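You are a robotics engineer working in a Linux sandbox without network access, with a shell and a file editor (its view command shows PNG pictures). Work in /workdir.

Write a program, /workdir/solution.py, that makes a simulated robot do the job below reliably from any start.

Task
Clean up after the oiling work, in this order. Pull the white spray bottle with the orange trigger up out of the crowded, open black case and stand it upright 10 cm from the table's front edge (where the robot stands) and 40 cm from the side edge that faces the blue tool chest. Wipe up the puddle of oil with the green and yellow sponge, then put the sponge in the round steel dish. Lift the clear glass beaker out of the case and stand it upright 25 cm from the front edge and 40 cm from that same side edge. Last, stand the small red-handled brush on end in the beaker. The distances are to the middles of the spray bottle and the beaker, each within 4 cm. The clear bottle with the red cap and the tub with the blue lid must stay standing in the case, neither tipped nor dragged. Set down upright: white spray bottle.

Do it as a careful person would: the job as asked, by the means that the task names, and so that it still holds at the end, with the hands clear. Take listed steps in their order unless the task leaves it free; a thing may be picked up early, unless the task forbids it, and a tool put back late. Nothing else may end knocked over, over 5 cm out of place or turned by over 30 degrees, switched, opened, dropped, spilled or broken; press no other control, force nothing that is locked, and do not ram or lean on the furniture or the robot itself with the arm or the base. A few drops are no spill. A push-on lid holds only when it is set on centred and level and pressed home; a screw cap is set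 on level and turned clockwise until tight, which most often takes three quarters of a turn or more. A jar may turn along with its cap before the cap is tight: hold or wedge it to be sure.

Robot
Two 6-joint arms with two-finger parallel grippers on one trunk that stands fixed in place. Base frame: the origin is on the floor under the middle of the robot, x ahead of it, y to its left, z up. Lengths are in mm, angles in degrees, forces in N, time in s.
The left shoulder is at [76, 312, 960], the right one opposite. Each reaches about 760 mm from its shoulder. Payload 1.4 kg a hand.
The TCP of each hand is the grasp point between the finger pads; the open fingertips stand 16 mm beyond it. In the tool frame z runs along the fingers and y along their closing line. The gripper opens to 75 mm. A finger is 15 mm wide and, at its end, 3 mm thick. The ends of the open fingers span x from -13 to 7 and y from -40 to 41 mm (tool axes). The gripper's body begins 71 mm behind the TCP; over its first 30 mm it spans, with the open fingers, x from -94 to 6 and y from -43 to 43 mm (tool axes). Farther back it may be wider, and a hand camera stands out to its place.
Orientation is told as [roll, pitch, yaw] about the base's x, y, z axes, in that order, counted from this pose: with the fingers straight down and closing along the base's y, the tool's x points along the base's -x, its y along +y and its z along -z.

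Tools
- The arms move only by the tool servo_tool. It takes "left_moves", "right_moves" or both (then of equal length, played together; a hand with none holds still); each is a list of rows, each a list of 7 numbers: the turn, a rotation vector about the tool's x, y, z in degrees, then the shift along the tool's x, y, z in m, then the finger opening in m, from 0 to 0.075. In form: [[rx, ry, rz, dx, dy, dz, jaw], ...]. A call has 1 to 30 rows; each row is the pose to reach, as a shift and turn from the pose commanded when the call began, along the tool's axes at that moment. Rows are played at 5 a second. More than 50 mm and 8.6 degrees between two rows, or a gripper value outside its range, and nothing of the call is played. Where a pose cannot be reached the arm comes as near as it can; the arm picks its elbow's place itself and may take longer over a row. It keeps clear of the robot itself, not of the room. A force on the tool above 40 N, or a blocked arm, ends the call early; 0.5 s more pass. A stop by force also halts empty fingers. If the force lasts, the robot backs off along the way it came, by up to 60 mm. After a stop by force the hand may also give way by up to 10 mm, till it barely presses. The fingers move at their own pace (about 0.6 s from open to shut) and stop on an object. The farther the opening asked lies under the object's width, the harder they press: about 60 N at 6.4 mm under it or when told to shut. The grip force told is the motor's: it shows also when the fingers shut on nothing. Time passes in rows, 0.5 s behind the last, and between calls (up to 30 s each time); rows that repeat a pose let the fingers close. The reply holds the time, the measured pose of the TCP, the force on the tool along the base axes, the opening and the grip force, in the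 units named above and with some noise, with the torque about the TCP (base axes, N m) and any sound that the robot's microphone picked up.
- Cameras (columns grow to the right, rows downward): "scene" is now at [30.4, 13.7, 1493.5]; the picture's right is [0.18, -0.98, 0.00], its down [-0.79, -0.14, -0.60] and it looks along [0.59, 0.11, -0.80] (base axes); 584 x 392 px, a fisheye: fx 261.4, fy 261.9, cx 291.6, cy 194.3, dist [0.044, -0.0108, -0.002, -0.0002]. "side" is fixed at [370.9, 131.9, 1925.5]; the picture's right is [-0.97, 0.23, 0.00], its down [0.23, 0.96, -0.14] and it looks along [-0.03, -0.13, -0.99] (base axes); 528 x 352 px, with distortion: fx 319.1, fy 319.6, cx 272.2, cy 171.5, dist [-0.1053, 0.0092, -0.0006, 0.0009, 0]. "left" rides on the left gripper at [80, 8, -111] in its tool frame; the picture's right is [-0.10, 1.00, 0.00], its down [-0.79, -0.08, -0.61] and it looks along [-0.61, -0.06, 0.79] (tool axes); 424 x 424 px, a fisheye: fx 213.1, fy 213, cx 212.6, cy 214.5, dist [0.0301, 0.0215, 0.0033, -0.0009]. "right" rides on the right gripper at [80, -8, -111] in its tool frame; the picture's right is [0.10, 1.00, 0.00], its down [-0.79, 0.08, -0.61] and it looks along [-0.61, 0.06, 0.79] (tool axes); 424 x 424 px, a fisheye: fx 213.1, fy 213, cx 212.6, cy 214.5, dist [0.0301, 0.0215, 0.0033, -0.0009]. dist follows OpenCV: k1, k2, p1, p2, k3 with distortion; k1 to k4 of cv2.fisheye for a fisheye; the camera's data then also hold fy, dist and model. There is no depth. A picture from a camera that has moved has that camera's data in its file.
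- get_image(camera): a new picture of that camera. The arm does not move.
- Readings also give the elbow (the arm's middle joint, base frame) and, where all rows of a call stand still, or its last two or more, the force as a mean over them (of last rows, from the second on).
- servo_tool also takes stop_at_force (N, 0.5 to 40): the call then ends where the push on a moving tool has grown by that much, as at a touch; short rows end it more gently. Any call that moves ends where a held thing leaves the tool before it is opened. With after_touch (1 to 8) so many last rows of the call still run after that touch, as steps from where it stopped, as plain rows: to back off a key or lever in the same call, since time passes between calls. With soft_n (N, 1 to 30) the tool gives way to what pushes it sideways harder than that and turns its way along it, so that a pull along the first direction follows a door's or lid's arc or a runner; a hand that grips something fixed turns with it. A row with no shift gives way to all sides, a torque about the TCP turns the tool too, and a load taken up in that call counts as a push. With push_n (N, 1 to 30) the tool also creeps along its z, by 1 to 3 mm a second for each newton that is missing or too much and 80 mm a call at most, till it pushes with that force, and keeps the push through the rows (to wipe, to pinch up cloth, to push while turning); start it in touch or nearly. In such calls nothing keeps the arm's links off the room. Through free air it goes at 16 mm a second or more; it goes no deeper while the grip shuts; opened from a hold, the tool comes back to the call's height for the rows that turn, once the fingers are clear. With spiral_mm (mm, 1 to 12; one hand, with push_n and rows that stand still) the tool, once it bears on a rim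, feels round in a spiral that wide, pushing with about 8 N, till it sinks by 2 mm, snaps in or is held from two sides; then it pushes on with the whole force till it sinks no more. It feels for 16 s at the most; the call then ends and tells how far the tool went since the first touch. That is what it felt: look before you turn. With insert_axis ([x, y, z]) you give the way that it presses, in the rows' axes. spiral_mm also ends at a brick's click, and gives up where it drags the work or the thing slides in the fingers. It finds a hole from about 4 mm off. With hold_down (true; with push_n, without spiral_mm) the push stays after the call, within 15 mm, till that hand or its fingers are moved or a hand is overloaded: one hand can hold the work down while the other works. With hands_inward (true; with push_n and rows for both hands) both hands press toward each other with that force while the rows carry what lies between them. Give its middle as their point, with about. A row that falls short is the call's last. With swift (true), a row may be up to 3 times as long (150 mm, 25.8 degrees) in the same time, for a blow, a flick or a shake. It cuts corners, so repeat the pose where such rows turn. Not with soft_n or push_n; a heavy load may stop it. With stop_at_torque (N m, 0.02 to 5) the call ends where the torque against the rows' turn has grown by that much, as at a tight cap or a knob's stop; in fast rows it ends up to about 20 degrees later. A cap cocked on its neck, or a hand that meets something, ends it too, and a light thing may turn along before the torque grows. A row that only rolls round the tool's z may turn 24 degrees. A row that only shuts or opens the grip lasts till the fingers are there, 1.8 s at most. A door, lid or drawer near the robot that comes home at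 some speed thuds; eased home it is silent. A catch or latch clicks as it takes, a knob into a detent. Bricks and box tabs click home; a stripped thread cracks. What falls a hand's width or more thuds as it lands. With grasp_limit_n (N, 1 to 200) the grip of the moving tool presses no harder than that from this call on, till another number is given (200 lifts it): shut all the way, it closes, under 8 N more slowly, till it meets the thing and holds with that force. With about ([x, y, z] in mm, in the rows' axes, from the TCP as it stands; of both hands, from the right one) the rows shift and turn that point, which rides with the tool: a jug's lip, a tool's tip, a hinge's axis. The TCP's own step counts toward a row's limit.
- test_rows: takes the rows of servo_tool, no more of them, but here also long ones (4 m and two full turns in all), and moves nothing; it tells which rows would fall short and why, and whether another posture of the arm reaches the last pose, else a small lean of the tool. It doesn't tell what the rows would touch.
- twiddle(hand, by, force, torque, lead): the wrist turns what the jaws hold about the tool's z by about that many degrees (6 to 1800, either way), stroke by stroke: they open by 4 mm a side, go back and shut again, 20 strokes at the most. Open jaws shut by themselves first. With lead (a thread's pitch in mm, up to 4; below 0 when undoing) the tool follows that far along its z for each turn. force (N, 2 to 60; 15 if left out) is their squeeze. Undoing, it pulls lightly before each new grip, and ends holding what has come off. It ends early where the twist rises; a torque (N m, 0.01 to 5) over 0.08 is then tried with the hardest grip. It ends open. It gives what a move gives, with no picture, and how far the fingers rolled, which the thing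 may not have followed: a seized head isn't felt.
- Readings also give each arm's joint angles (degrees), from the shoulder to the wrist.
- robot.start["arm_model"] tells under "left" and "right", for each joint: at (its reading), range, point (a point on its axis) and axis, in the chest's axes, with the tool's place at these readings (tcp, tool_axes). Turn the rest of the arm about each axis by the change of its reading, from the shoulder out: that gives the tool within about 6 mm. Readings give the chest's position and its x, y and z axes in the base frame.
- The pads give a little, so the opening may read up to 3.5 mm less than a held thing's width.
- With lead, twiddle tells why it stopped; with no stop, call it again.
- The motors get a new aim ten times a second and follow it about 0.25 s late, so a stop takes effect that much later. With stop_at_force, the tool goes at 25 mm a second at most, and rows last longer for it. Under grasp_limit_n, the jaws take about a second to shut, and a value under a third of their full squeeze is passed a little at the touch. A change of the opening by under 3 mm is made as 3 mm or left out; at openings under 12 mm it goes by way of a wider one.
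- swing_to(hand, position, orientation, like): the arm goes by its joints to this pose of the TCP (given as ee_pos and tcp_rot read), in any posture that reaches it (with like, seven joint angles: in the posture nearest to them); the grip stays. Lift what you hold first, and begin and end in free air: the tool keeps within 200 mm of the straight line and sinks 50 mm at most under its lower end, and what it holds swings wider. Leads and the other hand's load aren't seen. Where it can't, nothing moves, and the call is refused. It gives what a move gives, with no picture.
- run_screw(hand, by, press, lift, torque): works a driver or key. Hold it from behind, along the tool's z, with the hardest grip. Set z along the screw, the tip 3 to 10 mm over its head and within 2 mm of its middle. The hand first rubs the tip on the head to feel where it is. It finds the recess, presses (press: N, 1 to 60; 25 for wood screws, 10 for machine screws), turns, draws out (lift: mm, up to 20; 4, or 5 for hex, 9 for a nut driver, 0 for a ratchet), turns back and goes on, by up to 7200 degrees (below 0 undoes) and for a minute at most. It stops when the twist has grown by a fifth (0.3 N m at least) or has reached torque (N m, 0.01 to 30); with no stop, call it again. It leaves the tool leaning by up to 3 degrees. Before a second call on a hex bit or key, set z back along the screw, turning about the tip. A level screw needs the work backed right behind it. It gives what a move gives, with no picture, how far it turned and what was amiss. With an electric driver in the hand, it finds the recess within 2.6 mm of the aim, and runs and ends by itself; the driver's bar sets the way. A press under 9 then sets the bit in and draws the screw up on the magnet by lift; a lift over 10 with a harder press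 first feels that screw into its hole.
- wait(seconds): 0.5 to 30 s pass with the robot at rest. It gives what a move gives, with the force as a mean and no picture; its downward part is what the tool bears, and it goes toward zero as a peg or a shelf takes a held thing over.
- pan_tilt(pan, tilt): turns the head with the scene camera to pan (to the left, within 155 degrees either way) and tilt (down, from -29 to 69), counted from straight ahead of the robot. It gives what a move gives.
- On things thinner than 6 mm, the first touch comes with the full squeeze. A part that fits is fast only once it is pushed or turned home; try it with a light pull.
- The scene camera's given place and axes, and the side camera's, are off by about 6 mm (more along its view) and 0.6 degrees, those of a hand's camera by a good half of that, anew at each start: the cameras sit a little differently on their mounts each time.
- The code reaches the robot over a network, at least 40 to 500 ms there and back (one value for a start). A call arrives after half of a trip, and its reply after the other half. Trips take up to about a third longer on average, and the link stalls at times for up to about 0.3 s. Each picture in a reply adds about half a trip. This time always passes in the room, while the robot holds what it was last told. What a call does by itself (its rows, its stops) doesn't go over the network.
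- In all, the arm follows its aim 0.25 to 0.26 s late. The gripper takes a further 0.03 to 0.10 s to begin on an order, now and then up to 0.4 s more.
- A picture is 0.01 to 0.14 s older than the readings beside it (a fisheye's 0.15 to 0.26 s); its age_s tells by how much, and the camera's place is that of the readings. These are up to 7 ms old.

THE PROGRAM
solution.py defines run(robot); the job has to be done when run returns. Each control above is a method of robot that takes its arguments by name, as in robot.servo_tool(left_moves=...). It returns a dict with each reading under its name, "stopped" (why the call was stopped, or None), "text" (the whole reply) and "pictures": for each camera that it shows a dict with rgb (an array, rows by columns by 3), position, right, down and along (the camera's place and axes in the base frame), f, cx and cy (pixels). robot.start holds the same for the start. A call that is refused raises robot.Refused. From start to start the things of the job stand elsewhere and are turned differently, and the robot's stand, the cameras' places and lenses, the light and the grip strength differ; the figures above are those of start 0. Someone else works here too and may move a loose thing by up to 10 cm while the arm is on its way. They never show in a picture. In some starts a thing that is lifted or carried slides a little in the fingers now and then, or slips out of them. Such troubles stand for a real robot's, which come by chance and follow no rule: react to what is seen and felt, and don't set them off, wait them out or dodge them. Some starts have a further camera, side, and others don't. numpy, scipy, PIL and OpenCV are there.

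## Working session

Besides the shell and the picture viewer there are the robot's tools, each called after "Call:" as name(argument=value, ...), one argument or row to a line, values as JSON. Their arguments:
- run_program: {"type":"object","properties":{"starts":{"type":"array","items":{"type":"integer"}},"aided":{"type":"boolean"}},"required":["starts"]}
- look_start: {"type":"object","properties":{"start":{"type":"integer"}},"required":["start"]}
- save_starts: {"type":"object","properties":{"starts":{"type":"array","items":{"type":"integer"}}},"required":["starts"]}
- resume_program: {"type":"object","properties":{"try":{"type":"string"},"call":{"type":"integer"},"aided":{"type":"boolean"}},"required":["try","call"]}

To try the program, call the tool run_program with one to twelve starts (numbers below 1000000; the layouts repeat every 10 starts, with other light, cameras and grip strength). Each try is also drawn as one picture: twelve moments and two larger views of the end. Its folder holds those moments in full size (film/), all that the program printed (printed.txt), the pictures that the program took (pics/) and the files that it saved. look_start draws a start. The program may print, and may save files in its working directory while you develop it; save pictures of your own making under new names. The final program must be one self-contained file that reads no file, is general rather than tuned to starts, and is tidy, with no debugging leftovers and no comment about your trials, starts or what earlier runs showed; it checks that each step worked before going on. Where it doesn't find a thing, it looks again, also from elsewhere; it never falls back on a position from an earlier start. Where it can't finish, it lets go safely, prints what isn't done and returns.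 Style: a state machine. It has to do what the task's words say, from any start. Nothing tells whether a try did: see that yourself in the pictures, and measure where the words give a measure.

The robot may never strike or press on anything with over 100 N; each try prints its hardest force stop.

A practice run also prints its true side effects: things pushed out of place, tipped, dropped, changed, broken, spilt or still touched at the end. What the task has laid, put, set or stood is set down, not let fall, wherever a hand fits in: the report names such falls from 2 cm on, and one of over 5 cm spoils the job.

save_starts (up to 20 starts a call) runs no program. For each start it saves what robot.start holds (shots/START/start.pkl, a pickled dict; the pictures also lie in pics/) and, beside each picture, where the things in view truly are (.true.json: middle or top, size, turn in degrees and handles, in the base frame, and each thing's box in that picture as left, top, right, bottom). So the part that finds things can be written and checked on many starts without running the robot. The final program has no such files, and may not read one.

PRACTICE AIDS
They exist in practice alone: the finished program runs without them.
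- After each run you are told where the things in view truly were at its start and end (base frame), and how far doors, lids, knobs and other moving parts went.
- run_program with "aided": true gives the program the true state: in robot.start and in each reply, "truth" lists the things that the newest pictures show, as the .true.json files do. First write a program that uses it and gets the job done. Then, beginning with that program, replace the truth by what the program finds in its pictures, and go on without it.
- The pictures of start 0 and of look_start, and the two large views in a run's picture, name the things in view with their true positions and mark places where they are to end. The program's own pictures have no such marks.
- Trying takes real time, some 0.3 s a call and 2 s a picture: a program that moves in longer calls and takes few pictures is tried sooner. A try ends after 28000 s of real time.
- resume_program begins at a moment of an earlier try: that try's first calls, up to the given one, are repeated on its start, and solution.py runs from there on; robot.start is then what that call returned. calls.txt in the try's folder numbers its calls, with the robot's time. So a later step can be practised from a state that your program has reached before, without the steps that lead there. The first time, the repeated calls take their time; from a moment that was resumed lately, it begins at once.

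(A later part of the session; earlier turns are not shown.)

View /workdir/v/b.png

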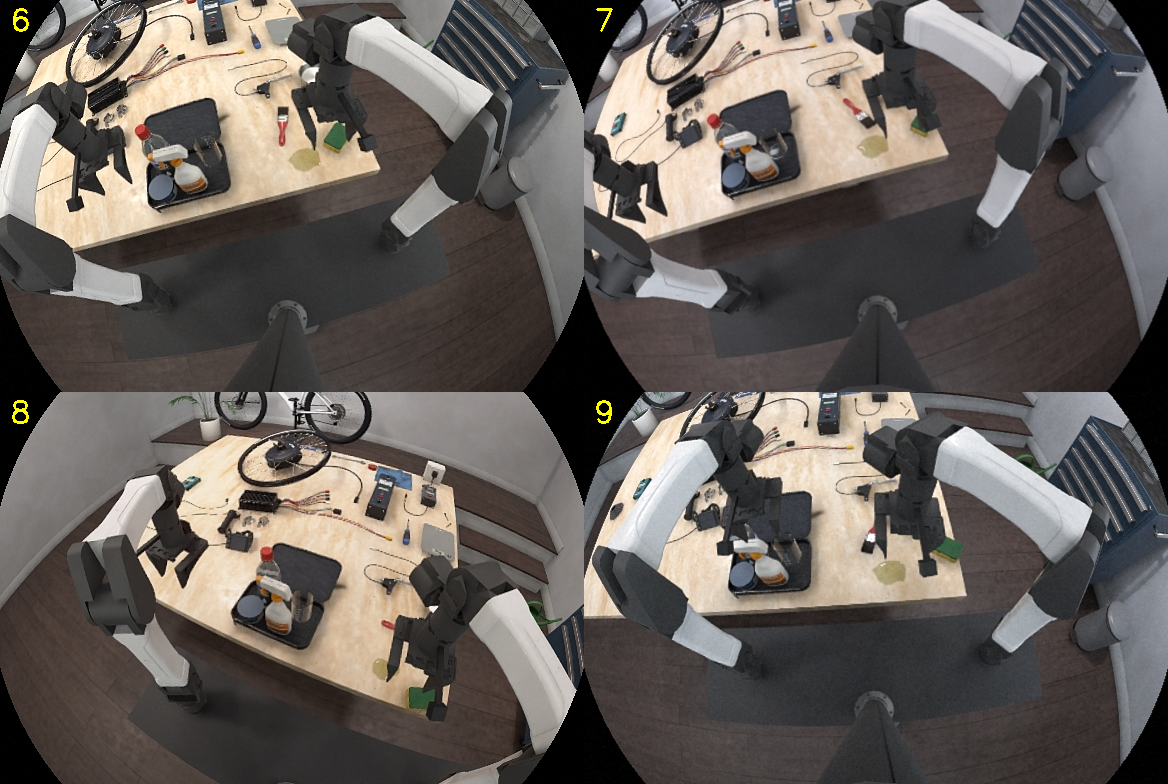

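View /workdir/v/a.png

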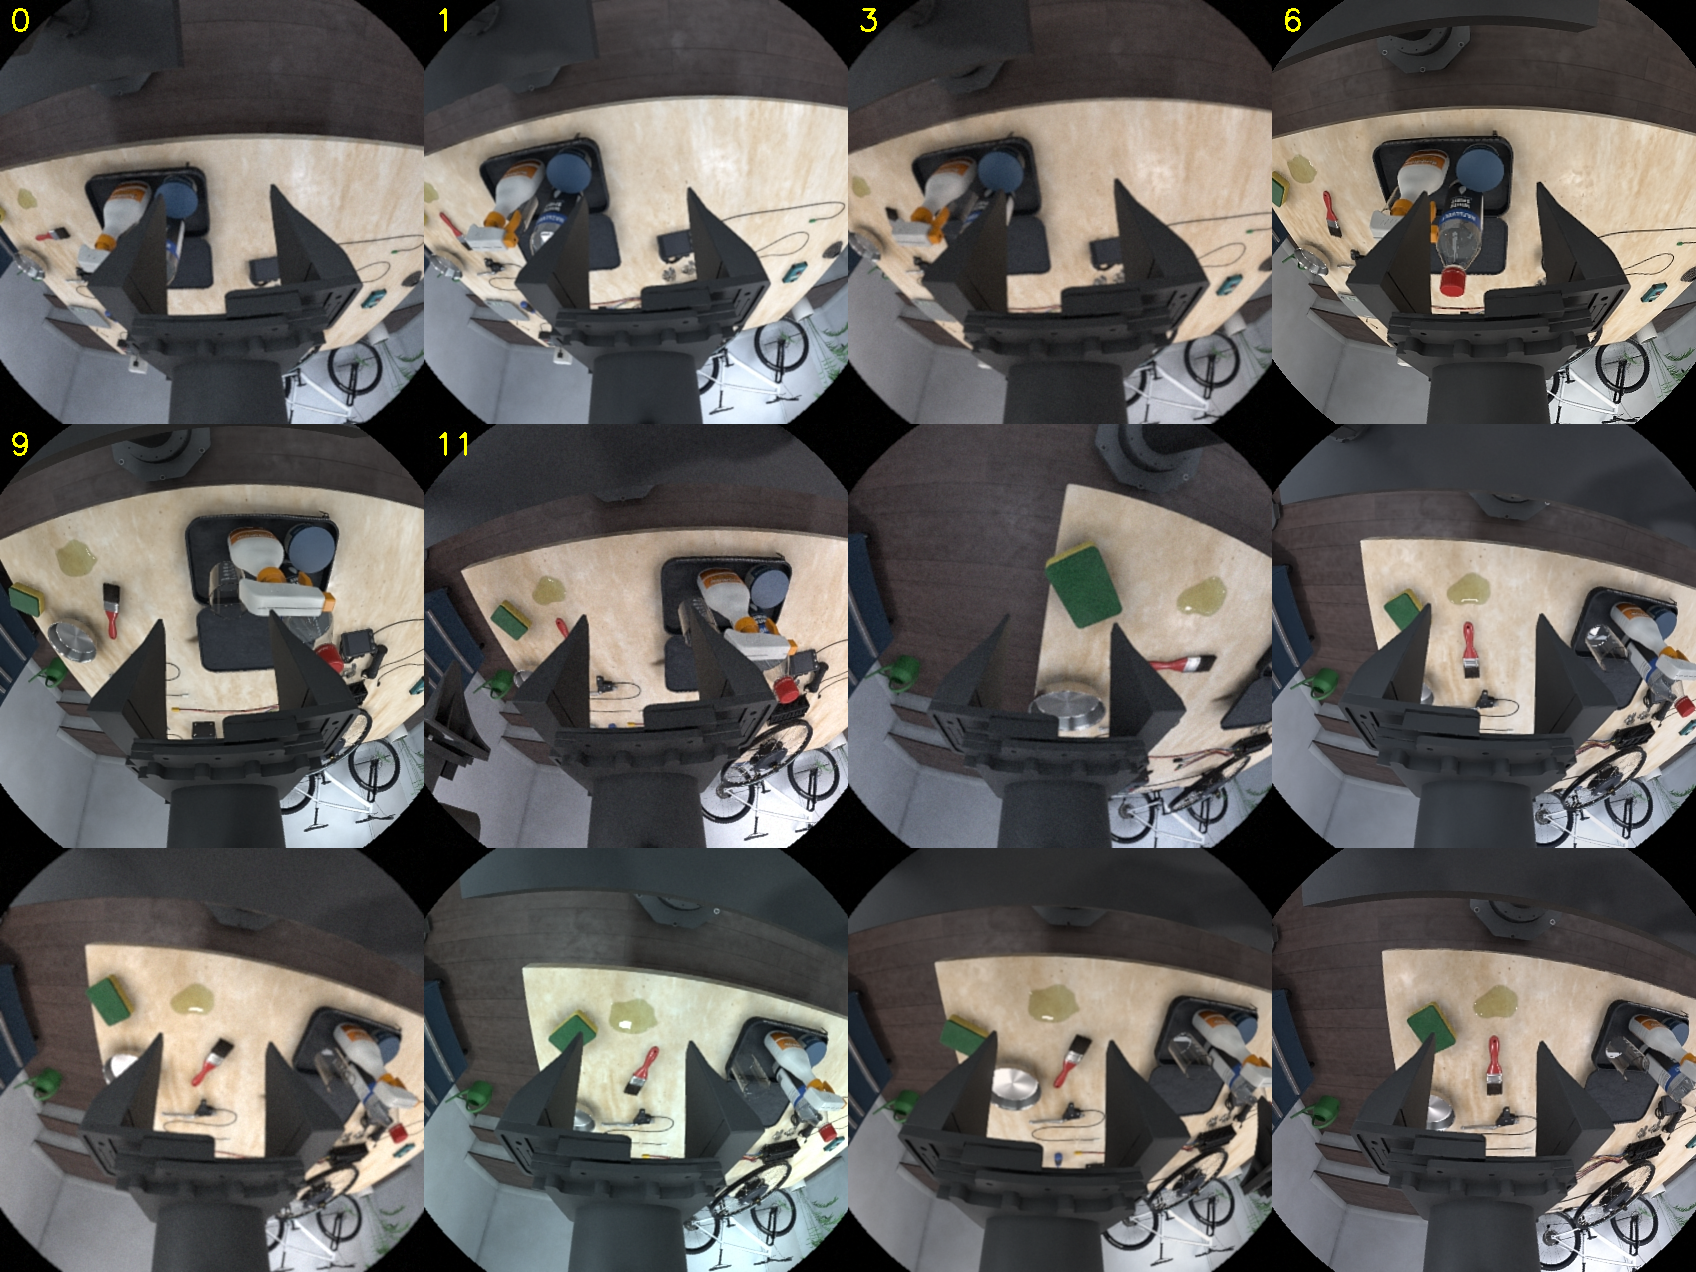

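```bash
cd /workdir; mkdir -p dev; cat > dev/base.py <<'E'
import numpy as np, cv2, pickle, os, time
from scipy.spatial.transform import Rotation as Rot

DOWN = np.diag([-1.0, 1.0, -1.0])
def rpy_to_R(rpy): return Rot.from_euler('xyz', rpy, degrees=True).as_matrix() @ DOWN
def R_to_rpy(R): return Rot.from_matrix(R @ DOWN).as_euler('xyz', degrees=True)
def rotv(v): return Rot.from_rotvec(np.asarray(v,float), degrees=True).as_matrix()
def logR(R): return Rot.from_matrix(R).as_rotvec(degrees=True)
def ori(yaw, lean=0.0, side=0.0):
    return rotv([0,0,yaw]) @ rotv([0,-lean,0]) @ rotv([side,0,0]) @ DOWN

class Cam:
    def __init__(s, pic):
        s.rgb = pic['rgb']; s.p = np.array(pic['position'], float)
        R = np.stack([pic['right'], pic['down'], pic['along']], 1).astype(float)
        u,_,vt = np.linalg.svd(R); s.R = u@vt
        s.f = np.array([pic['f'], pic.get('fy', pic['f'])]); s.c = np.array([pic['cx'], pic['cy']])
        s.k = np.array(pic.get('dist', [0,0,0,0]), float); s.model = pic.get('model')
    def project(s, P):
        q = (np.asarray(P, float) - s.p) @ s.R
        if s.model == 'fisheye':
            r = np.hypot(q[...,0], q[...,1]) + 1e-9
            th = np.arctan2(r, q[...,2]); t2 = th*th
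            d = th*(1+t2*(s.k[0]+t2*(s.k[1]+t2*(s.k[2]+t2*s.k[3]))))
            return q[...,:2]*(d/r)[...,None]*s.f + s.c
        x = q[...,0]/q[...,2]; y = q[...,1]/q[...,2]; r2 = x*x+y*y
        k1,k2,p1,p2,k3 = s.k; g = 1+r2*(k1+r2*(k2+r2*k3))
        return np.stack([x*g+2*p1*x*y+p2*(r2+2*x*x), y*g+p1*(r2+2*y*y)+2*p2*x*y],-1)*s.f+s.c
    def rays(s, uv):
        m = (np.asarray(uv,float)-s.c)/s.f; d = np.hypot(m[...,0], m[...,1])+1e-9; th = d.copy()
        for _ in range(8):
            t2 = th*th; th = d/(1+t2*(s.k[0]+t2*(s.k[1]+t2*(s.k[2]+t2*s.k[3]))))
        q = np.concatenate([m*(np.sin(th)/d)[...,None], np.cos(th)[...,None]], -1)
        return q @ s.R.T
    def onplane(s, uv, z):
        d = s.rays(uv); return s.p + d*((z-s.p[2])/d[...,2])[...,None]

class Kin:
    def __init__(s, m, chest=(0,0,960)):
        s.idx=[i for i,(a,b) in enumerate(m['range']) if b>a]
        s.q0=np.array(m['at'])[s.idx]; s.lim=np.array(m['range'])[s.idx]
        s.pt=np.array(m['point'])[s.idx]+chest; s.ax=np.array(m['axis'])[s.idx]; s.ax/=np.linalg.norm(s.ax,axis=1)[:,None]
        s.p=np.array(m['tcp'])+chest; s.R=np.array(m['tool_axes']).T
    def fk(s,q):
        R=np.eye(3); t=np.zeros(3); P=[];A=[]
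        for i in range(6):
            P.append(R@s.pt[i]+t); A.append(R@s.ax[i])
            Ri=rotv(s.ax[i]*(q[i]-s.q0[i])); t=t+R@(s.pt[i]-Ri@s.pt[i]); R=R@Ri
        return R@s.p+t, R@s.R, np.array(P), np.array(A)
    def ik(s,p,R,q=None):
        q=np.array(s.q0 if q is None else q,float)
        for it in range(60):
            pp,RR,P,A=s.fk(q); e=np.r_[p-pp, np.radians(logR(R@RR.T))*200]
            if np.linalg.norm(e)<0.2: break
            J=np.vstack([np.cross(A,pp-P).T, A.T*200])
            dq=np.degrees(J.T@np.linalg.solve(J@J.T+100*np.eye(6),e)); dq*=min(1,20/np.abs(dq).max())
            q=np.clip(q+dq,s.lim[:,0],s.lim[:,1])
        return q,np.linalg.norm(e)

class Dev:
    def __init__(s, robot):
        s.r=robot; s.last=robot.start; s.log=[('start',robot.start)]; s.jaw={'left':.075,'right':.075}
    def pose(s,h): return np.array(s.last[h+'_ee_pos']), rpy_to_R(s.last[h+'_tcp_rot'])
    def call(s,name,**k):
        t=time.time(); r=getattr(s.r,name)(**k)
        if 'left_ee_pos' in r: s.last=r
        s.log.append((name,k,r)); return r
    def move(s,h,p,R,jaw=None,step=40,turn=7,hold=1,**k):
        p0,R0=s.pose(h); d=R0.T@(np.array(p)-p0); w=logR(R0.T@R)
        if jaw is not None: s.jaw[h]=jaw/1000
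        n=int(max(1,np.ceil(np.linalg.norm(d)/step),np.ceil(np.linalg.norm(w)/turn)))
        rows=[list(w*i/n)+list(d*i/n/1000)+[s.jaw[h]] for i in range(1,n+1)]; rows+=[rows[-1]]*hold
        r=s.call('servo_tool',**{h+'_moves':rows},**k)
        p1,R1=s.pose(h)
        print(h,'t',r['t'],'err',np.round(p1-p,1),np.round(logR(R1@R.T),1),'F',r[h+'_ft_force'],'q',r[h+'_joint angles'],r['stopped'],list(r.get('pictures',{})))
        return r
    def pic(s,c): return s.call('get_image',camera=c)
    def save(s,n='log.pkl'): pickle.dump(s.log,open(n,'wb'))
E
cat > dev/e1.py <<'E'
def run(robot):
    print(os.getcwd(), [a for a in dir(robot) if a[0]!='_'])
    D=Dev(robot)
    try:
        r=D.move('right',[330,-150,1000],ori(0,0)); print(r['text']); print(r.keys())
        r=D.pic('right'); print(r['text']); print(r.keys())
        D.move('right',[330,-150,1000],ori(0,0))
        D.move('right',[330,-150,1000],ori(0,0))
        r=D.call('pan_tilt',pan=0,tilt=60); print(r['text'][:200], list(r['pictures']))
        D.pic('scene')
        D.move('right',[250,-60,1150],ori(90,60)); D.pic('scene')
        D.move('right',[250,-60,1200],ori(0,80)); D.pic('scene')
        D.move('right',[250,-150,1050],ori(0,0))
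        D.move('right',[300,-350,1000],ori(0,0))
        for p,R in [([400,300,1060],ori(0,15)),([420,293,1020],ori(0,15)),([400,200,1020],ori(-45,20)),([400,285,1020],ori(-90,0)),([400,285,990],ori(-90,0)),([400,285,1040],ori(-90,0)),([400,285,1040],ori(0,10)),([400,285,1040],ori(80,0)),([400,285,1040],ori(0,10)),([480,150,1000],ori(-20,20)),([520,150,940],ori(-20,20))]:
            D.move('left',p,R,hold=3); D.pic('left')
        D.pic('scene')
    finally:
        D.save()
E
cat dev/base.py dev/e1.py > solution.py; python3 - <<'E'
import sys; sys.path.insert(0,'dev')
from base import *
d=pickle.load(open('shots/0/start.pkl','rb'))
for h,L in [('right',[([330,-150,1000],ori(0,0)),([250,-60,1150],ori(90,60)),([250,-60,1200],ori(0,80)),([250,-150,1050],ori(0,0))]),('left',[([400,300,1060],ori(0,15)),([420,293,1020],ori(0,15)),([400,200,1020],ori(-45,20)),([400,285,1020],ori(-90,0)),([400,285,990],ori(-90,0)),([400,285,1040],ori(-90,0)),([400,285,1040],ori(0,10)),([400,285,1040],ori(80,0)),([480,150,1000],ori(-20,20)),([520,150,940],ori(-20,20))])]:
    K=Kin(d['arm_model'][h])
    for p,R in L:
        q,e=K.ik(np.array(p),R); print(h,p,np.round(q),round(e,1))
    p,R,P,A=K.fk(np.array([0,0,90,0,90,0.])); print(np.round(p,1),np.round(R,3),np.round(P,1),np.round(A,3),sep='\n')
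E
```

```text
right [330, -150, 1000] [26. 17. 80. 83. 90. 26.] 0.1
right [250, -60, 1150] [ 32. -16.  93.  60.  43. -39.] 0.1
right [250, -60, 1200] [ 82. -11.  89.  64. 167.  51.] 0.0
right [250, -150, 1050] [33.  3. 85. 88. 90. 33.] 20.2
[ 565.2 -300.  1240. ]
[[ 0.  0.  1.]
 [-0.  1. -0.]
 [-1. -0.  0.]]
[[  60.  -300.   919.1]
 [  80.  -300.   960. ]
 [  80.  -300.  1224. ]
 [ 325.  -300.  1284. ]
 [ 399.  -300.  1323.5]
 [ 434.3 -300.  1284.1]]
[[ 0.  0.  1.]
 [ 0.  1.  0.]
 [ 0.  1. -0.]
 [ 0.  1.  0.]
 [ 0. -0. -1.]
 [ 1. -0.  0.]]
left [400, 300, 1060] [ 0. 14. 70. 81. 90. -0.] 0.0
left [420, 293, 1020] [ 1. 16. 76. 73. 90.  1.] 0.0
left [400, 200, 1020] [ 15.  11.  83.  68.  80. -28.] 0.0
left [400, 285, 1020] [ 10.  17.  76.  87.  90. -80.] 0.0
left [400, 285, 990] [ 10.  16.  84.  80.  90. -80.] 0.0
left [400, 285, 1040] [ 10.  18.  69.  88.  90. -80.] 24.0
left [400, 285, 1040] [ 2. 18. 69. 83. 90.  2.] 0.0
left [400, 285, 1040] [-5. 19. 68. 88. 90. 75.] 25.9
left [480, 150, 1000] [20. 32. 59. 69. 90. -0.] 0.2
left [520, 150, 940] [18. 41. 59. 61. 89. -2.] 0.0
[ 565.2  300.  1240.1]
[[ 0. -0.  1.]
 [ 0.  1.  0.]
 [-1. -0.  0.]]
[[  60.   300.   919.1]
 [  80.   300.   960. ]
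 [  79.9  300.  1224. ]
 [ 325.   300.  1284. ]
 [ 399.   300.  1323.5]
 [ 434.3  300.  1284. ]]
[[ 0.  0. -1.]
 [-0.  1.  0.]
 [-0.  1.  0.]
 [-0.  1. -0.]
 [-0. -0.  1.]
 [-1. -0. -0.]]
```

```bash
cd /workdir; sed -i 's/\[400,285,1040\]/[400,285,1020]/g; s/\[250,-150,1050\]/[250,-150,1020]/' dev/e1.py; cat dev/base.py dev/e1.py > solution.py
```

```text
(no output)
```

Call:
run_program(
  starts=[0],
  aided=true,
)

```text
start 0: the program ran to its end; ended at 53 s after 35 calls; force stops 0; side effects: sponge was laid on the spill, not wiped over it; picture: runs/002_start0/film.png
truly, at the start (base frame, mm): degreaser bottle middle [400.0, 293.0, 855.0], turned -90.0 degrees; table front top [450.0, 584.0, 740.0], turned -90.0 degrees; white spirit bottle middle [476.0, 355.0, 864.0], turned -90.0 degrees; grease tub middle [403.0, 388.0, 766.0], turned -90.0 degrees; sponge middle [415.0, -268.0, 756.0]; parts dish middle [664.0, -245.0, 761.0], turned -85.0 degrees; measuring beaker middle [476.0, 242.0, 790.0], turned -90.0 degrees; grease brush middle [535.0, -56.0, 746.0], turned 101.0 degrees; lid middle [476.0, 355.0, 978.0], turned -90.0 degrees; zip slider middle [343.0, 415.0, 765.0], slid to 197.0 (shut 0.0, open 197.0); grease lid middle [403.0, 388.0, 788.0], turned -90.0 degrees; zip case middle [440.0, 310.0, 754.0], turned 0.0 degrees
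truly, at the end (base frame, mm): degreaser bottle middle [400.0, 293.0, 855.0], turned -90.0 degrees; table front top [450.0, 584.0, 740.0], turned -90.0 degrees; white spirit bottle middle [476.0, 355.0, 864.0], turned -90.0 degrees; grease tub middle [403.0, 388.0, 766.0], turned -90.0 degrees; sponge middle [415.0, -268.0, 756.0]; parts dish middle [664.0, -245.0, 761.0], turned -85.0 degrees; measuring beaker middle [476.0, 242.0, 790.0], turned -90.0 degrees; grease brush middle [535.0, -56.0, 746.0], turned 101.0 degrees; degreaser bottle trigger middle [400.0, 324.0, 923.0], turned to -0.0 degrees (shut 0.0, open 20.0); lid middle [476.0, 355.0, 978.0], turned -90.0 degrees; case lid middle [622.0, 310.0, 774.0], turned to 170.0 degrees (shut 0.0, open 170.0); zip case middle [440.0, 310.0, 754.0], turned 0.0 degrees; grease lid middle [403.0, 388.0, 788.0], turned -90.0 degrees; cut-off brake middle [718.0, -8.0, 756.0], turned -90.0 degrees; zip slider middle [343.0, 415.0, 765.0], slid to 197.0 (shut 0.0, open 197.0); cut-off lever middle [770.0, -81.0, 750.0], turned to -0.0 degrees (shut 0.0, open 26.0)
truly, parts that move: zip slider slides from 0 (shut) to 197 (open) mm: 197 at the start, 197 to 197 on the way, 197 at the end; degreaser bottle trigger turns from 0 (shut) to 20 (open) degrees: -0 at the start, -0 to -0 on the way, -0 at the end; case lid turns from 0 (shut) to 170 (open) degrees: 170 at the start, 170 to 170 on the way, 170 at the end; cut-off lever turns from 0 (shut) to 26 (open) degrees: -0 at the start, -0 to -0 on the way, -0 at the end
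ger_force', 'right_joint angles', 'right_elbow', "right joints allow a turn about the tool's z of", 'chest position', 'chest axes', 'head pan, tilt', 'truth', 'pictures'])
taken
dict_keys(['stopped', 'text', 'taken', 'truth', 'pictures'])
right t 3.5 err [ 0.1 -0.4 -0.5] [-0.   0.1  0.1] F [-0.5, -0.1, -2.1] q [25.5, 17.1, 0.0, 80.5, 82.6, 90.0, 25.4] None []
right t 4.7 err [0.3 0.1 0.3] [0. 0. 0.] F [-0.9, 0.3, -2.2] q [25.5, 17.1, 0.0, 80.2, 82.7, 90.0, 25.5] None []
t: 6.0
left_ee_pos: [251.8, 478.1, 1029.1]
left_tcp_rot: [0.7, 0.1, 0.1]
left_ft_force: [0.3, -0.1, 0.0]
left_moment: [0.03, 0.01, -0.02]
left_finger_gap: 75.0
left_finger_force: 0.1
left_joint angles []
right t 10.4 err [-0.4 -0.5 -0.8] [-0.7  0.4 -1.1] F [0.9, 0.3, -0.6] q [32.3, -16.1, 0.0, 93.4, 60.1, 44.0, -37.5] None []
right t 14.2 err [-0.8  0.9  5.5] [ 1.  -1.2  0.8] F [3.0, -2.3, -2.1] q [82.4, -12.8, 0.0, 90.7, 58.2, 167.8, 46.4] None []
right t 17.9 err [-0.3 -0.3  2.7] [ 0.4 -1.1 -0.6] F [1.7, 1.7, 2.5] q [32.7, 0.7, 0.0, 93.9, 84.2, 90.2, 33.3] None []
right t 20.1 err [-3.3  0.2 -3.1] [-0.6  1.6  0. ] F [-3.0, 0.1, -1.7] q [-9.5, 4.2, 0.0, 96.6, 80.6, 90.9, -9.5] None []
left t 22.7 err [-3.3  0.9  1.3] [-0.4  0.  -0.5] F [-4.2, 0.0, -2.7] q [-0.3, 13.2, 0.0, 70.2, 81.6, 89.5, -0.7] None []
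left t 24.8 err [2.5 1.1 3.4] [ 0.2 -0.6  0.4] F [-0.8, 0.5, 0.0] q [1.0, 16.2, 0.0, 75.4, 72.8, 90.5, 1.3] None []
left t 27.9 err [ 1.6  0.  -7. ] [0.6 1.1 0.9] F [3.9, 0.2, 2.3] q [15.2, 12.2, 0.0, 83.1, 68.4, 80.7, -27.5] None []
left t 31.3 err [ 0.5 -3.5  3. ] [-0.6 -0.8 -0.4] F [-2.0, -0.1, -1.4] q [10.2, 16.6, 0.0, 75.6, 86.9, 89.5, -80.1] None []
left t 33.2 err [ 0.1 -0.2 -0.5] [-0.2  0.3 -0.2] F [-0.4, -1.1, -1.0] q [9.8, 16.4, 0.0, 83.6, 80.3, 89.7, -80.5] None []
left t 35.2 err [-1.5  1.1 -2.6] [ 0.1  0.1 -0.2] F [-4.0, 0.8, -3.1] q [9.8, 16.6, 0.0, 77.0, 86.5, 90.1, -80.5] None []
left t 39.5 err [ 1.4 -0.1 -1.1] [ 0.1  0.6 -0.4] F [-0.3, -0.3, -0.5] q [2.5, 17.4, 0.0, 74.6, 78.6, 90.5, 2.1] None []
left t 43.5 err [ 1.1  1.  -0.1] [ 0.4 -0.4 -0.2] F [2.7, -0.6, 0.1] q [-4.6, 17.9, 0.0, 74.6, 87.1, 90.5, 75.2] None []
left t 47.7 err [-0.7  1.3  0.1] [-0.1  0.3  1.3] F [4.8, -0.5, 2.3] q [2.1, 16.5, 0.0, 75.5, 78.2, 90.5, 3.4] None []
left t 50.2 err [-1.2 -0.8  5.7] [-0.1 -0.8 -0.1] F [-5.2, 1.1, -2.3] q [19.9, 31.0, 0.0, 59.1, 69.1, 90.1, -0.3] None []
left t 52.3 err [-2.2 -0.8  0.1] [ 0.1 -0.  -0.1] F [-3.4, 0.4, -0.9] q [18.2, 39.9, 0.0, 59.7, 60.4, 89.5, -1.7] None []
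```

```bash
cd /workdir; ls runs/002_start0 runs/002_start0/*/ | head -80; head -40 runs/002_start0/printed.txt | cut -c1-300; head runs/002_start0/calls.txt | cut -c1-200
```

```text
runs/002_start0:
calls.txt
film
film.png
log.pkl
pics
printed.txt
solution.py

runs/002_start0/film/:
00_0s.png
01_6s.png
02_6s.png
03_11s.png
04_14s.png
05_20s.png
06_28s.png
07_33s.png
08_39s.png
09_48s.png
10_53s.png
11_53s.png

runs/002_start0/pics/:
000_left.json
000_left.png
000_right.json
000_right.png
000_scene.json
000_scene.png
000_side.json
000_side.png
002_right.json
002_right.png
007_scene.json
007_scene.png
009_scene.json
009_scene.png
011_scene.json
011_scene.png
016_left.json
016_left.png
018_left.json
018_left.png
021_left.json
021_left.png
023_left.json
023_left.png
026_left.json
026_left.png
028_left.json
028_left.png
031_left.json
031_left.png
033_left.json
033_left.png
036_left.json
036_left.png
038_left.json
038_left.png
040_left.json
040_left.png
041_scene.json
041_scene.png
/workdir/runs/002_start0 ['Refused', 'start']
right t 2.1 err [-0.5 -0.1 -5.4] [-0.4  0.7  0.4] F [-1.2, -1.4, -1.3] q [25.6, 17.6, 0.0, 81.0, 82.2, 90.1, 25.2] None []
t: 2.1
left_ee_pos: [251.8, 478.2, 1029.1]
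left_tcp_rot: [0.7, 0.1, 0.1]
left_ft_force: [-0.4, -0.1, -0.3]
left_moment: [-0.02, 0.05, 0.02]
left_finger_gap: 75.0
left_finger_force: 0.0
left_joint angles: [-36.8, 5.7, 0.0, 87.4, 86.5, 90.6, -36.6]
left_elbow: [96.9, 328.1, 1222.9]
right_ee_pos: [329.5, -150.1, 994.6]
right_tcp_rot: [-0.4, 0.7, 0.4]
right_ft_force: [-1.2, -1.4, -1.3]
right_moment: [0.05, -0.05, 0.03]
right_finger_gap: 75.0
right_finger_force: 0.0
right_joint angles: [25.6, 17.6, 0.0, 81.0, 82.2, 90.1, 25.2]
right_elbow: [149.9, -257.1, 1212.0]
right joints allow a turn about the tool's z of: [90.0, -150.0]
chest position: [0.1, 0.1, 959.9]
chest axes: [[1.0, 0.0, 0.0], [0.0, 1.0, 0.0], [0.0, 0.0, 1.0]]
head pan, tilt: [10.1, 53.0]
dict_keys(['stopped', 'text', 't', 'left_ee_pos', 'left_tcp_rot', 'left_ft_force', 'left_moment', 'left_finger_gap', 'left_finger_force', 'left_joint angles', 'left_elbow', 'right_ee_pos', 'right_tcp_rot', 'right_ft_force', 'right_moment', 'right_finger_gap', 'right_finger_force', 'right_joint angle
taken
dict_keys(['stopped', 'text', 'taken', 'truth', 'pictures'])
right t 3.5 err [ 0.1 -0.4 -0.5] [-0.   0.1  0.1] F [-0.5, -0.1, -2.1] q [25.5, 17.1, 0.0, 80.5, 82.6, 90.0, 25.4] None []
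right t 4.7 err [0.3 0.1 0.3] [0. 0. 0.] F [-0.9, 0.3, -2.2] q [25.5, 17.1, 0.0, 80.2, 82.7, 90.0, 25.5] None []
t: 6.0
left_ee_pos: [251.8, 478.1, 1029.1]
left_tcp_rot: [0.7, 0.1, 0.1]
left_ft_force: [0.3, -0.1, 0.0]
left_moment: [0.03, 0.01, -0.02]
left_finger_gap: 75.0
left_finger_force: 0.1
left_joint angles []
right t 10.4 err [-0.4 -0.5 -0.8] [-0.7  0.4 -1.1] F [0.9, 0.3, -0.6] q [32.3, -16.1, 0.0, 93.4, 60.1, 44.0, -37.5] None []
right t 14.2 err [-0.8  0.9  5.5] [ 1.  -1.2  0.8] F [3.0, -2.3, -2.1] q [82.4, -12.8, 0.0, 90.7, 58.2, 167.8, 46.4] None []
right t 17.9 err [-0.3 -0.3  2.7] [ 0.4 -1.1 -0.6] F [1.7, 1.7, 2.5] q [32.7, 0.7, 0.0, 93.9, 84.2, 90.2, 33.3] None []
right t 20.1 err [-3.3  0.2 -3.1] [-0.6  1.6  0. ] F [-3.0, 0.1, -1.7] q [-9.5, 4.2, 0.0, 96.6, 80.6, 90.9, -9.5] None []
1 2.1 s servo_tool
2 2.3 s get_image
3 3.5 s servo_tool
4 4.7 s servo_tool
5 6.0 s pan_tilt
6 6.3 s get_image
7 10.4 s servo_tool
8 10.6 s get_image
9 14.2 s servo_tool
10 14.5 s get_image
```

```bash
cd /workdir; cat > dev/mont.py <<'E'
import sys,cv2,numpy as np
def mont(files,cols,out='/workdir/v/a.png',scale=1,labels=None):
    ims=[]
    for i,f in enumerate(files):
        im=cv2.imread(f) if isinstance(f,str) else np.ascontiguousarray(f)
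        if scale!=1: im=cv2.resize(im,None,fx=scale,fy=scale,interpolation=cv2.INTER_CUBIC if scale>1 else cv2.INTER_AREA)
        lab=labels[i] if labels else (f.split('/')[-1][:-4] if isinstance(f,str) else '')
        cv2.putText(im,str(lab),(4,14),0,.45,(0,255,255),1); ims.append(im)
    h=max(i.shape[0] for i in ims); w=max(i.shape[1] for i in ims)
    ims=[cv2.copyMakeBorder(i,0,h-i.shape[0],0,w-i.shape[1],0) for i in ims]
    while len(ims)%cols: ims.append(ims[0]*0)
    cv2.imwrite(out,np.vstack([np.hstack(ims[i:i+cols]) for i in range(0,len(ims),cols)]))
if __name__=='__main__': mont(sys.argv[3:],int(sys.argv[1]),scale=float(sys.argv[2]))
E
cd runs/002_start0/pics; python3 ../../../dev/mont.py 4 1 016_left.png 018_left.png 021_left.png 023_left.png 026_left.png 033_left.png 038_left.png 040_left.png; cp ../../../v/a.png ../../../v/b.png
python3 - <<'E'
import sys; sys.path.insert(0,'/workdir/dev')
from mont import *
mont([cv2.imread('009_scene.png')[20:300,150:480],cv2.imread('011_scene.png')[20:300,150:480]],2,scale=2.2)
E
```

```text
(no output)
```

View /workdir/v/b.png

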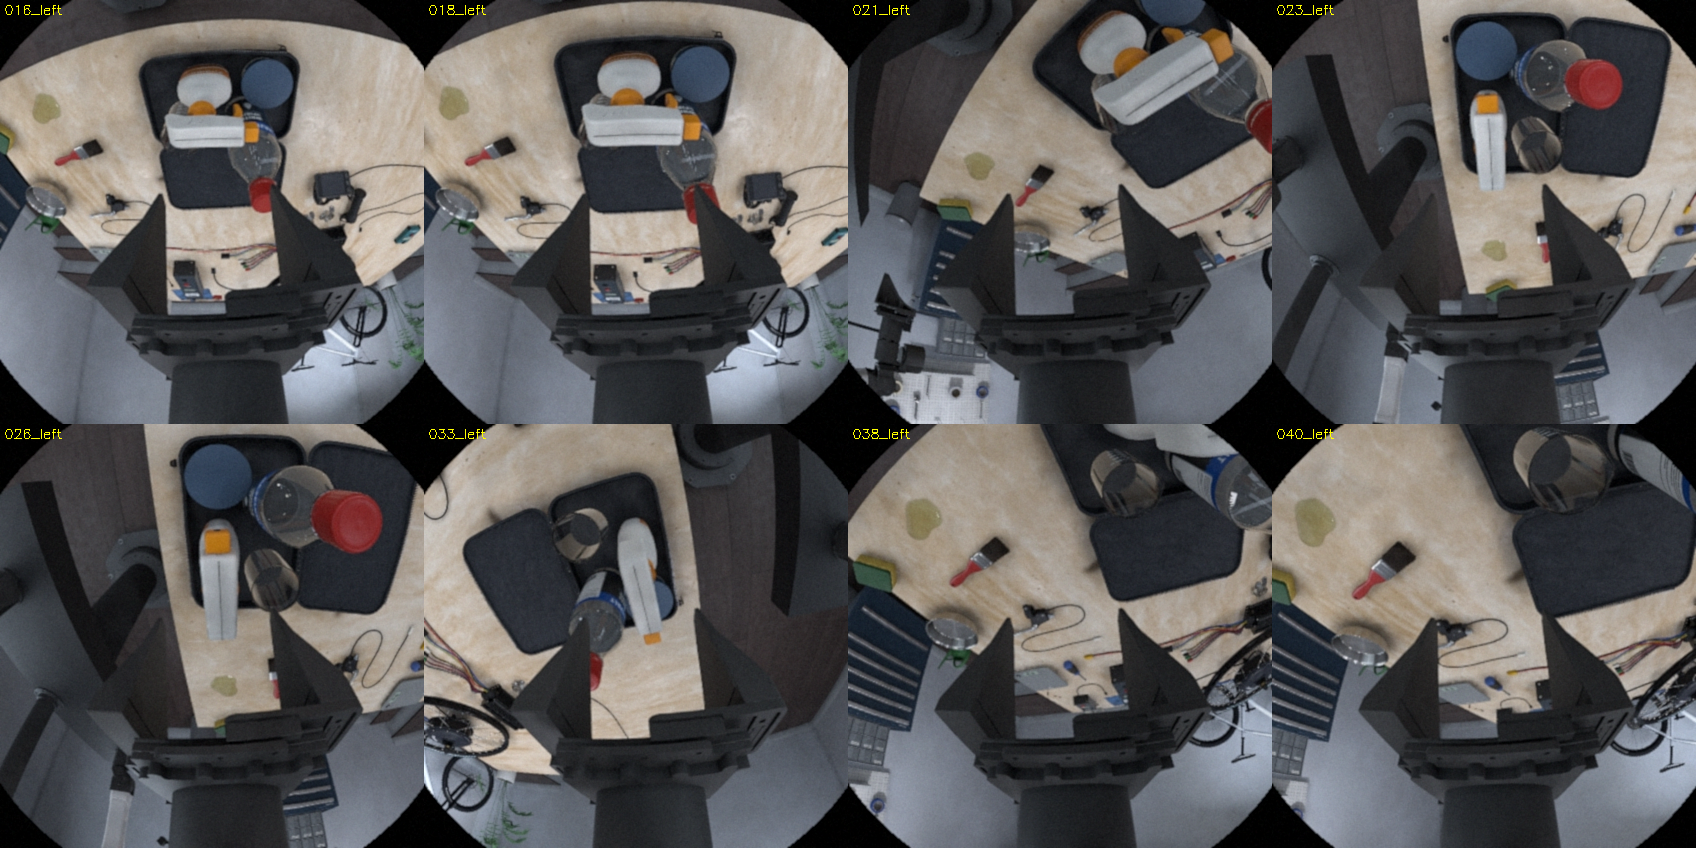

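View /workdir/v/a.png

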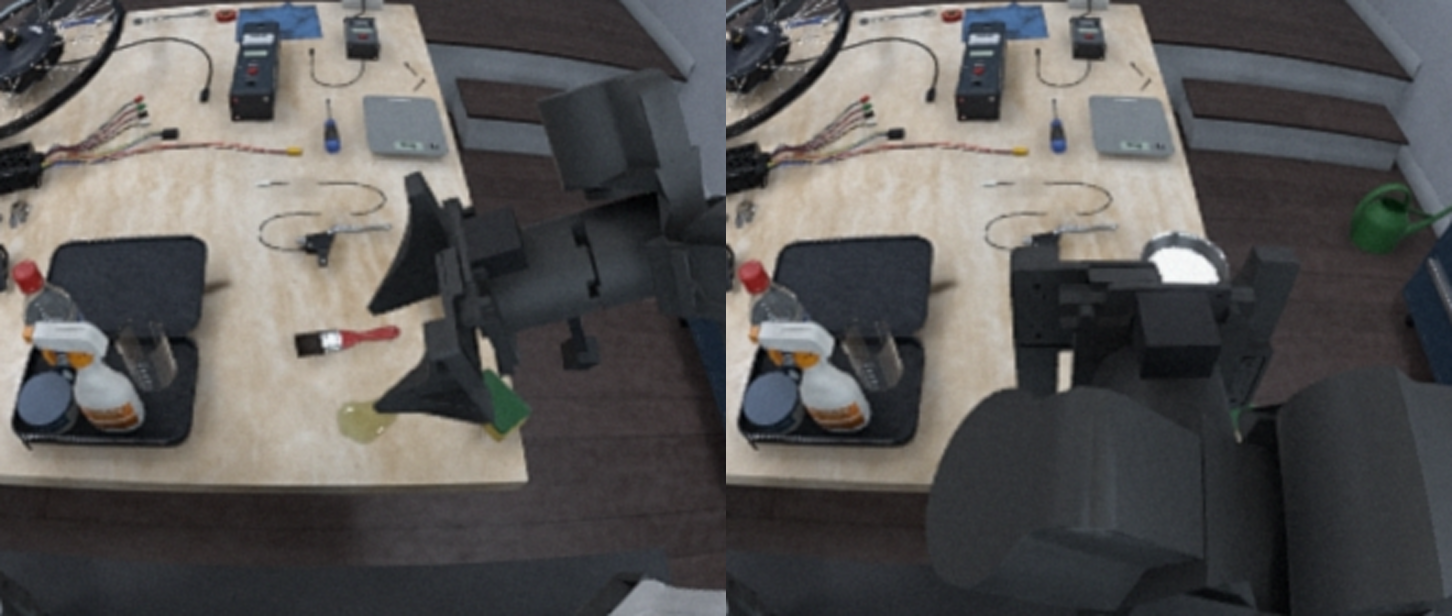

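```bash
cd /workdir; cat > dev/t_ortho.py <<'E'
import sys; sys.path.insert(0,'/workdir/dev')
from base import *; from mont import mont
log=pickle.load(open('runs/002_start0/log.pkl','rb'))
pics=[(n,p) for e in log for n,p in e[-1].get('pictures',{}).items()]
print([n for n,p in pics])
xs=np.arange(900,200,-2.); ys=np.arange(650,-400,-2.)
G=np.stack([*np.meshgrid(xs,ys,indexing='ij'),np.full((len(xs),len(ys)),740.)],-1)
def ortho(c):
    uv=c.project(G).astype(np.float32); return cv2.remap(c.rgb,uv,None,cv2.INTER_CUBIC)
def bp(o):
    g=np.log(o.astype(np.float32).mean(2)+5); return np.clip(128+(cv2.GaussianBlur(g,(0,0),1.5)-cv2.GaussianBlur(g,(0,0),6))*2500,0,255).astype(np.uint8)
L=[ortho(Cam(pics[i][1])) for i in (0,4,8)]
mont([o[...,::-1] for o in L]+[cv2.cvtColor(bp(o),8) for o in L],3)
E
python3 dev/t_ortho.py
```

```text
['scene', 'right', 'left', 'side', 'right', 'scene', 'scene', 'scene', 'left', 'left', 'left', 'left', 'left', 'left', 'left', 'left', 'left', 'left', 'left', 'scene']
```

View /workdir/v/a.png

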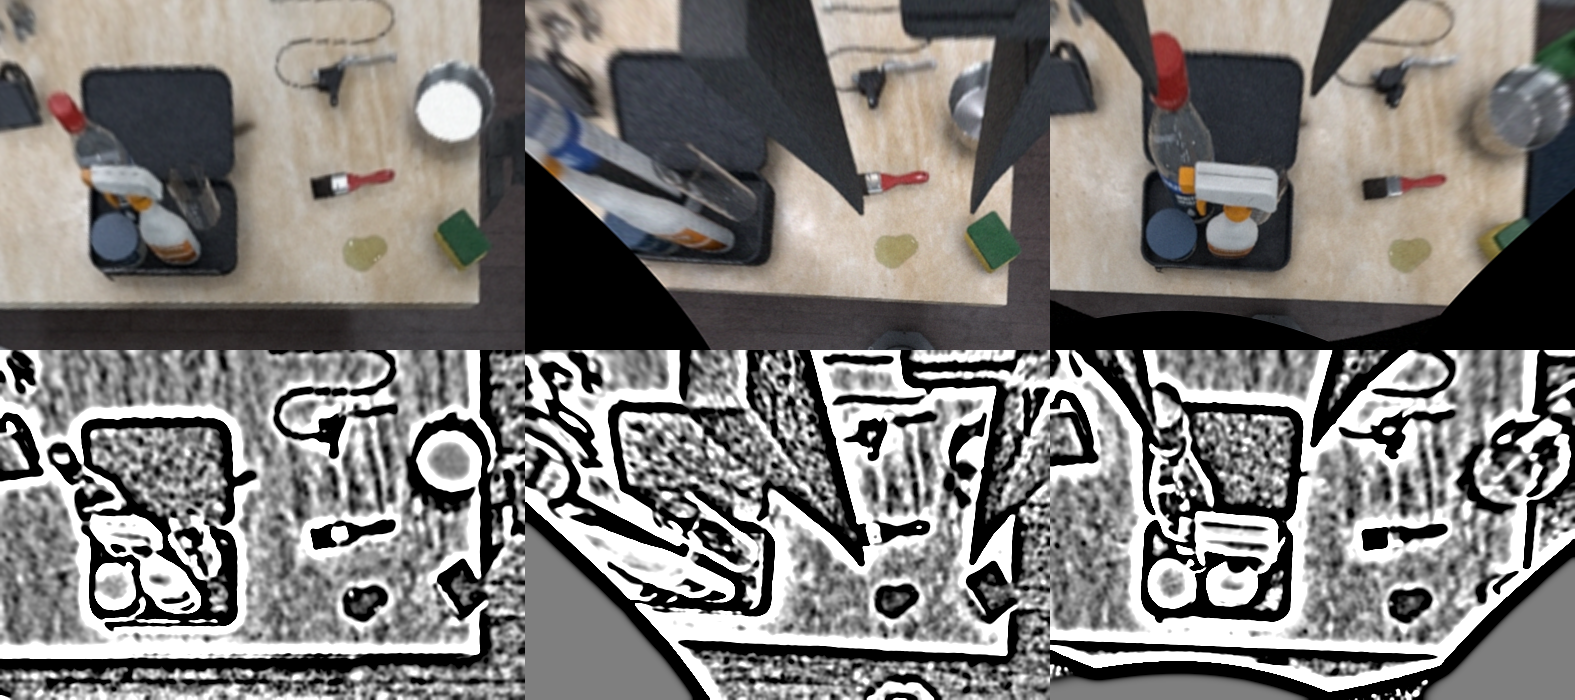

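```bash
cd /workdir; cat > dev/e2.py <<'E'
def run(robot):
    D=Dev(robot)
    T={t['name']:t for t in robot.start['truth']}
    ox=T['zip case']['centre'][0]-440; oy=T['zip case']['centre'][1]-310
    o=np.array([ox,oy,0])
    try:
        D.call('pan_tilt',pan=0,tilt=58)
        p,R=D.pose('left'); D.move('left',p+[0,0,50],ori(0,25))
        D.move('left',[230,600,1100],ori(50,25)); D.move('right',[230,-400,1030],ori(-20,15)); D.move('right',[200,-600,1100],ori(-60,25))
        D.pic('scene'); D.pic('scene')
        D.move('right',[300,-350,1000],ori(0,10))
        for p,R in [([450,-200,950],ori(0,15)),([450,-200,850],ori(0,15)),([450,-200,850],ori(60,0)),([450,-200,850],ori(-60,0)),([450,-150,800],ori(0,0)),([380,-100,800],ori(30,0)),([560,-150,850],ori(10,35)),([680,-200,860],ori(10,45)),([520,-50,880],ori(60,60)),([500,-100,850],ori(120,10)),([500,-100,850],ori(30,10)),([450,-200,850],ori(0,15))]:
            D.move('right',p+o,R,hold=2); D.pic('right')
        D.move('right',[300,-350,1000],ori(0,10))
        D.move('left',[300,480,1080],ori(0,20))
        for p,R in [([400,300,1060],ori(0,15)),([400,285,1020],ori(-90,0)),([400,90,1020],ori(-90,0)),([400,90,950],ori(-90,0)),([400,90,950],ori(0,0)),([500,90,900],ori(-25,25)),([550,90,850],ori(-25,25)),([550,90,850],ori(-60,30)),([400,90,950],ori(0,0)),([400,90,1040],ori(0,15)),([400,300,1060],ori(0,15))]:
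            D.move('left',p+o,R,hold=2); D.pic('left')
        D.pic('scene')
    finally:
        D.save()
E
cat dev/base.py dev/e2.py > solution.py
```

```text
(no output)
```

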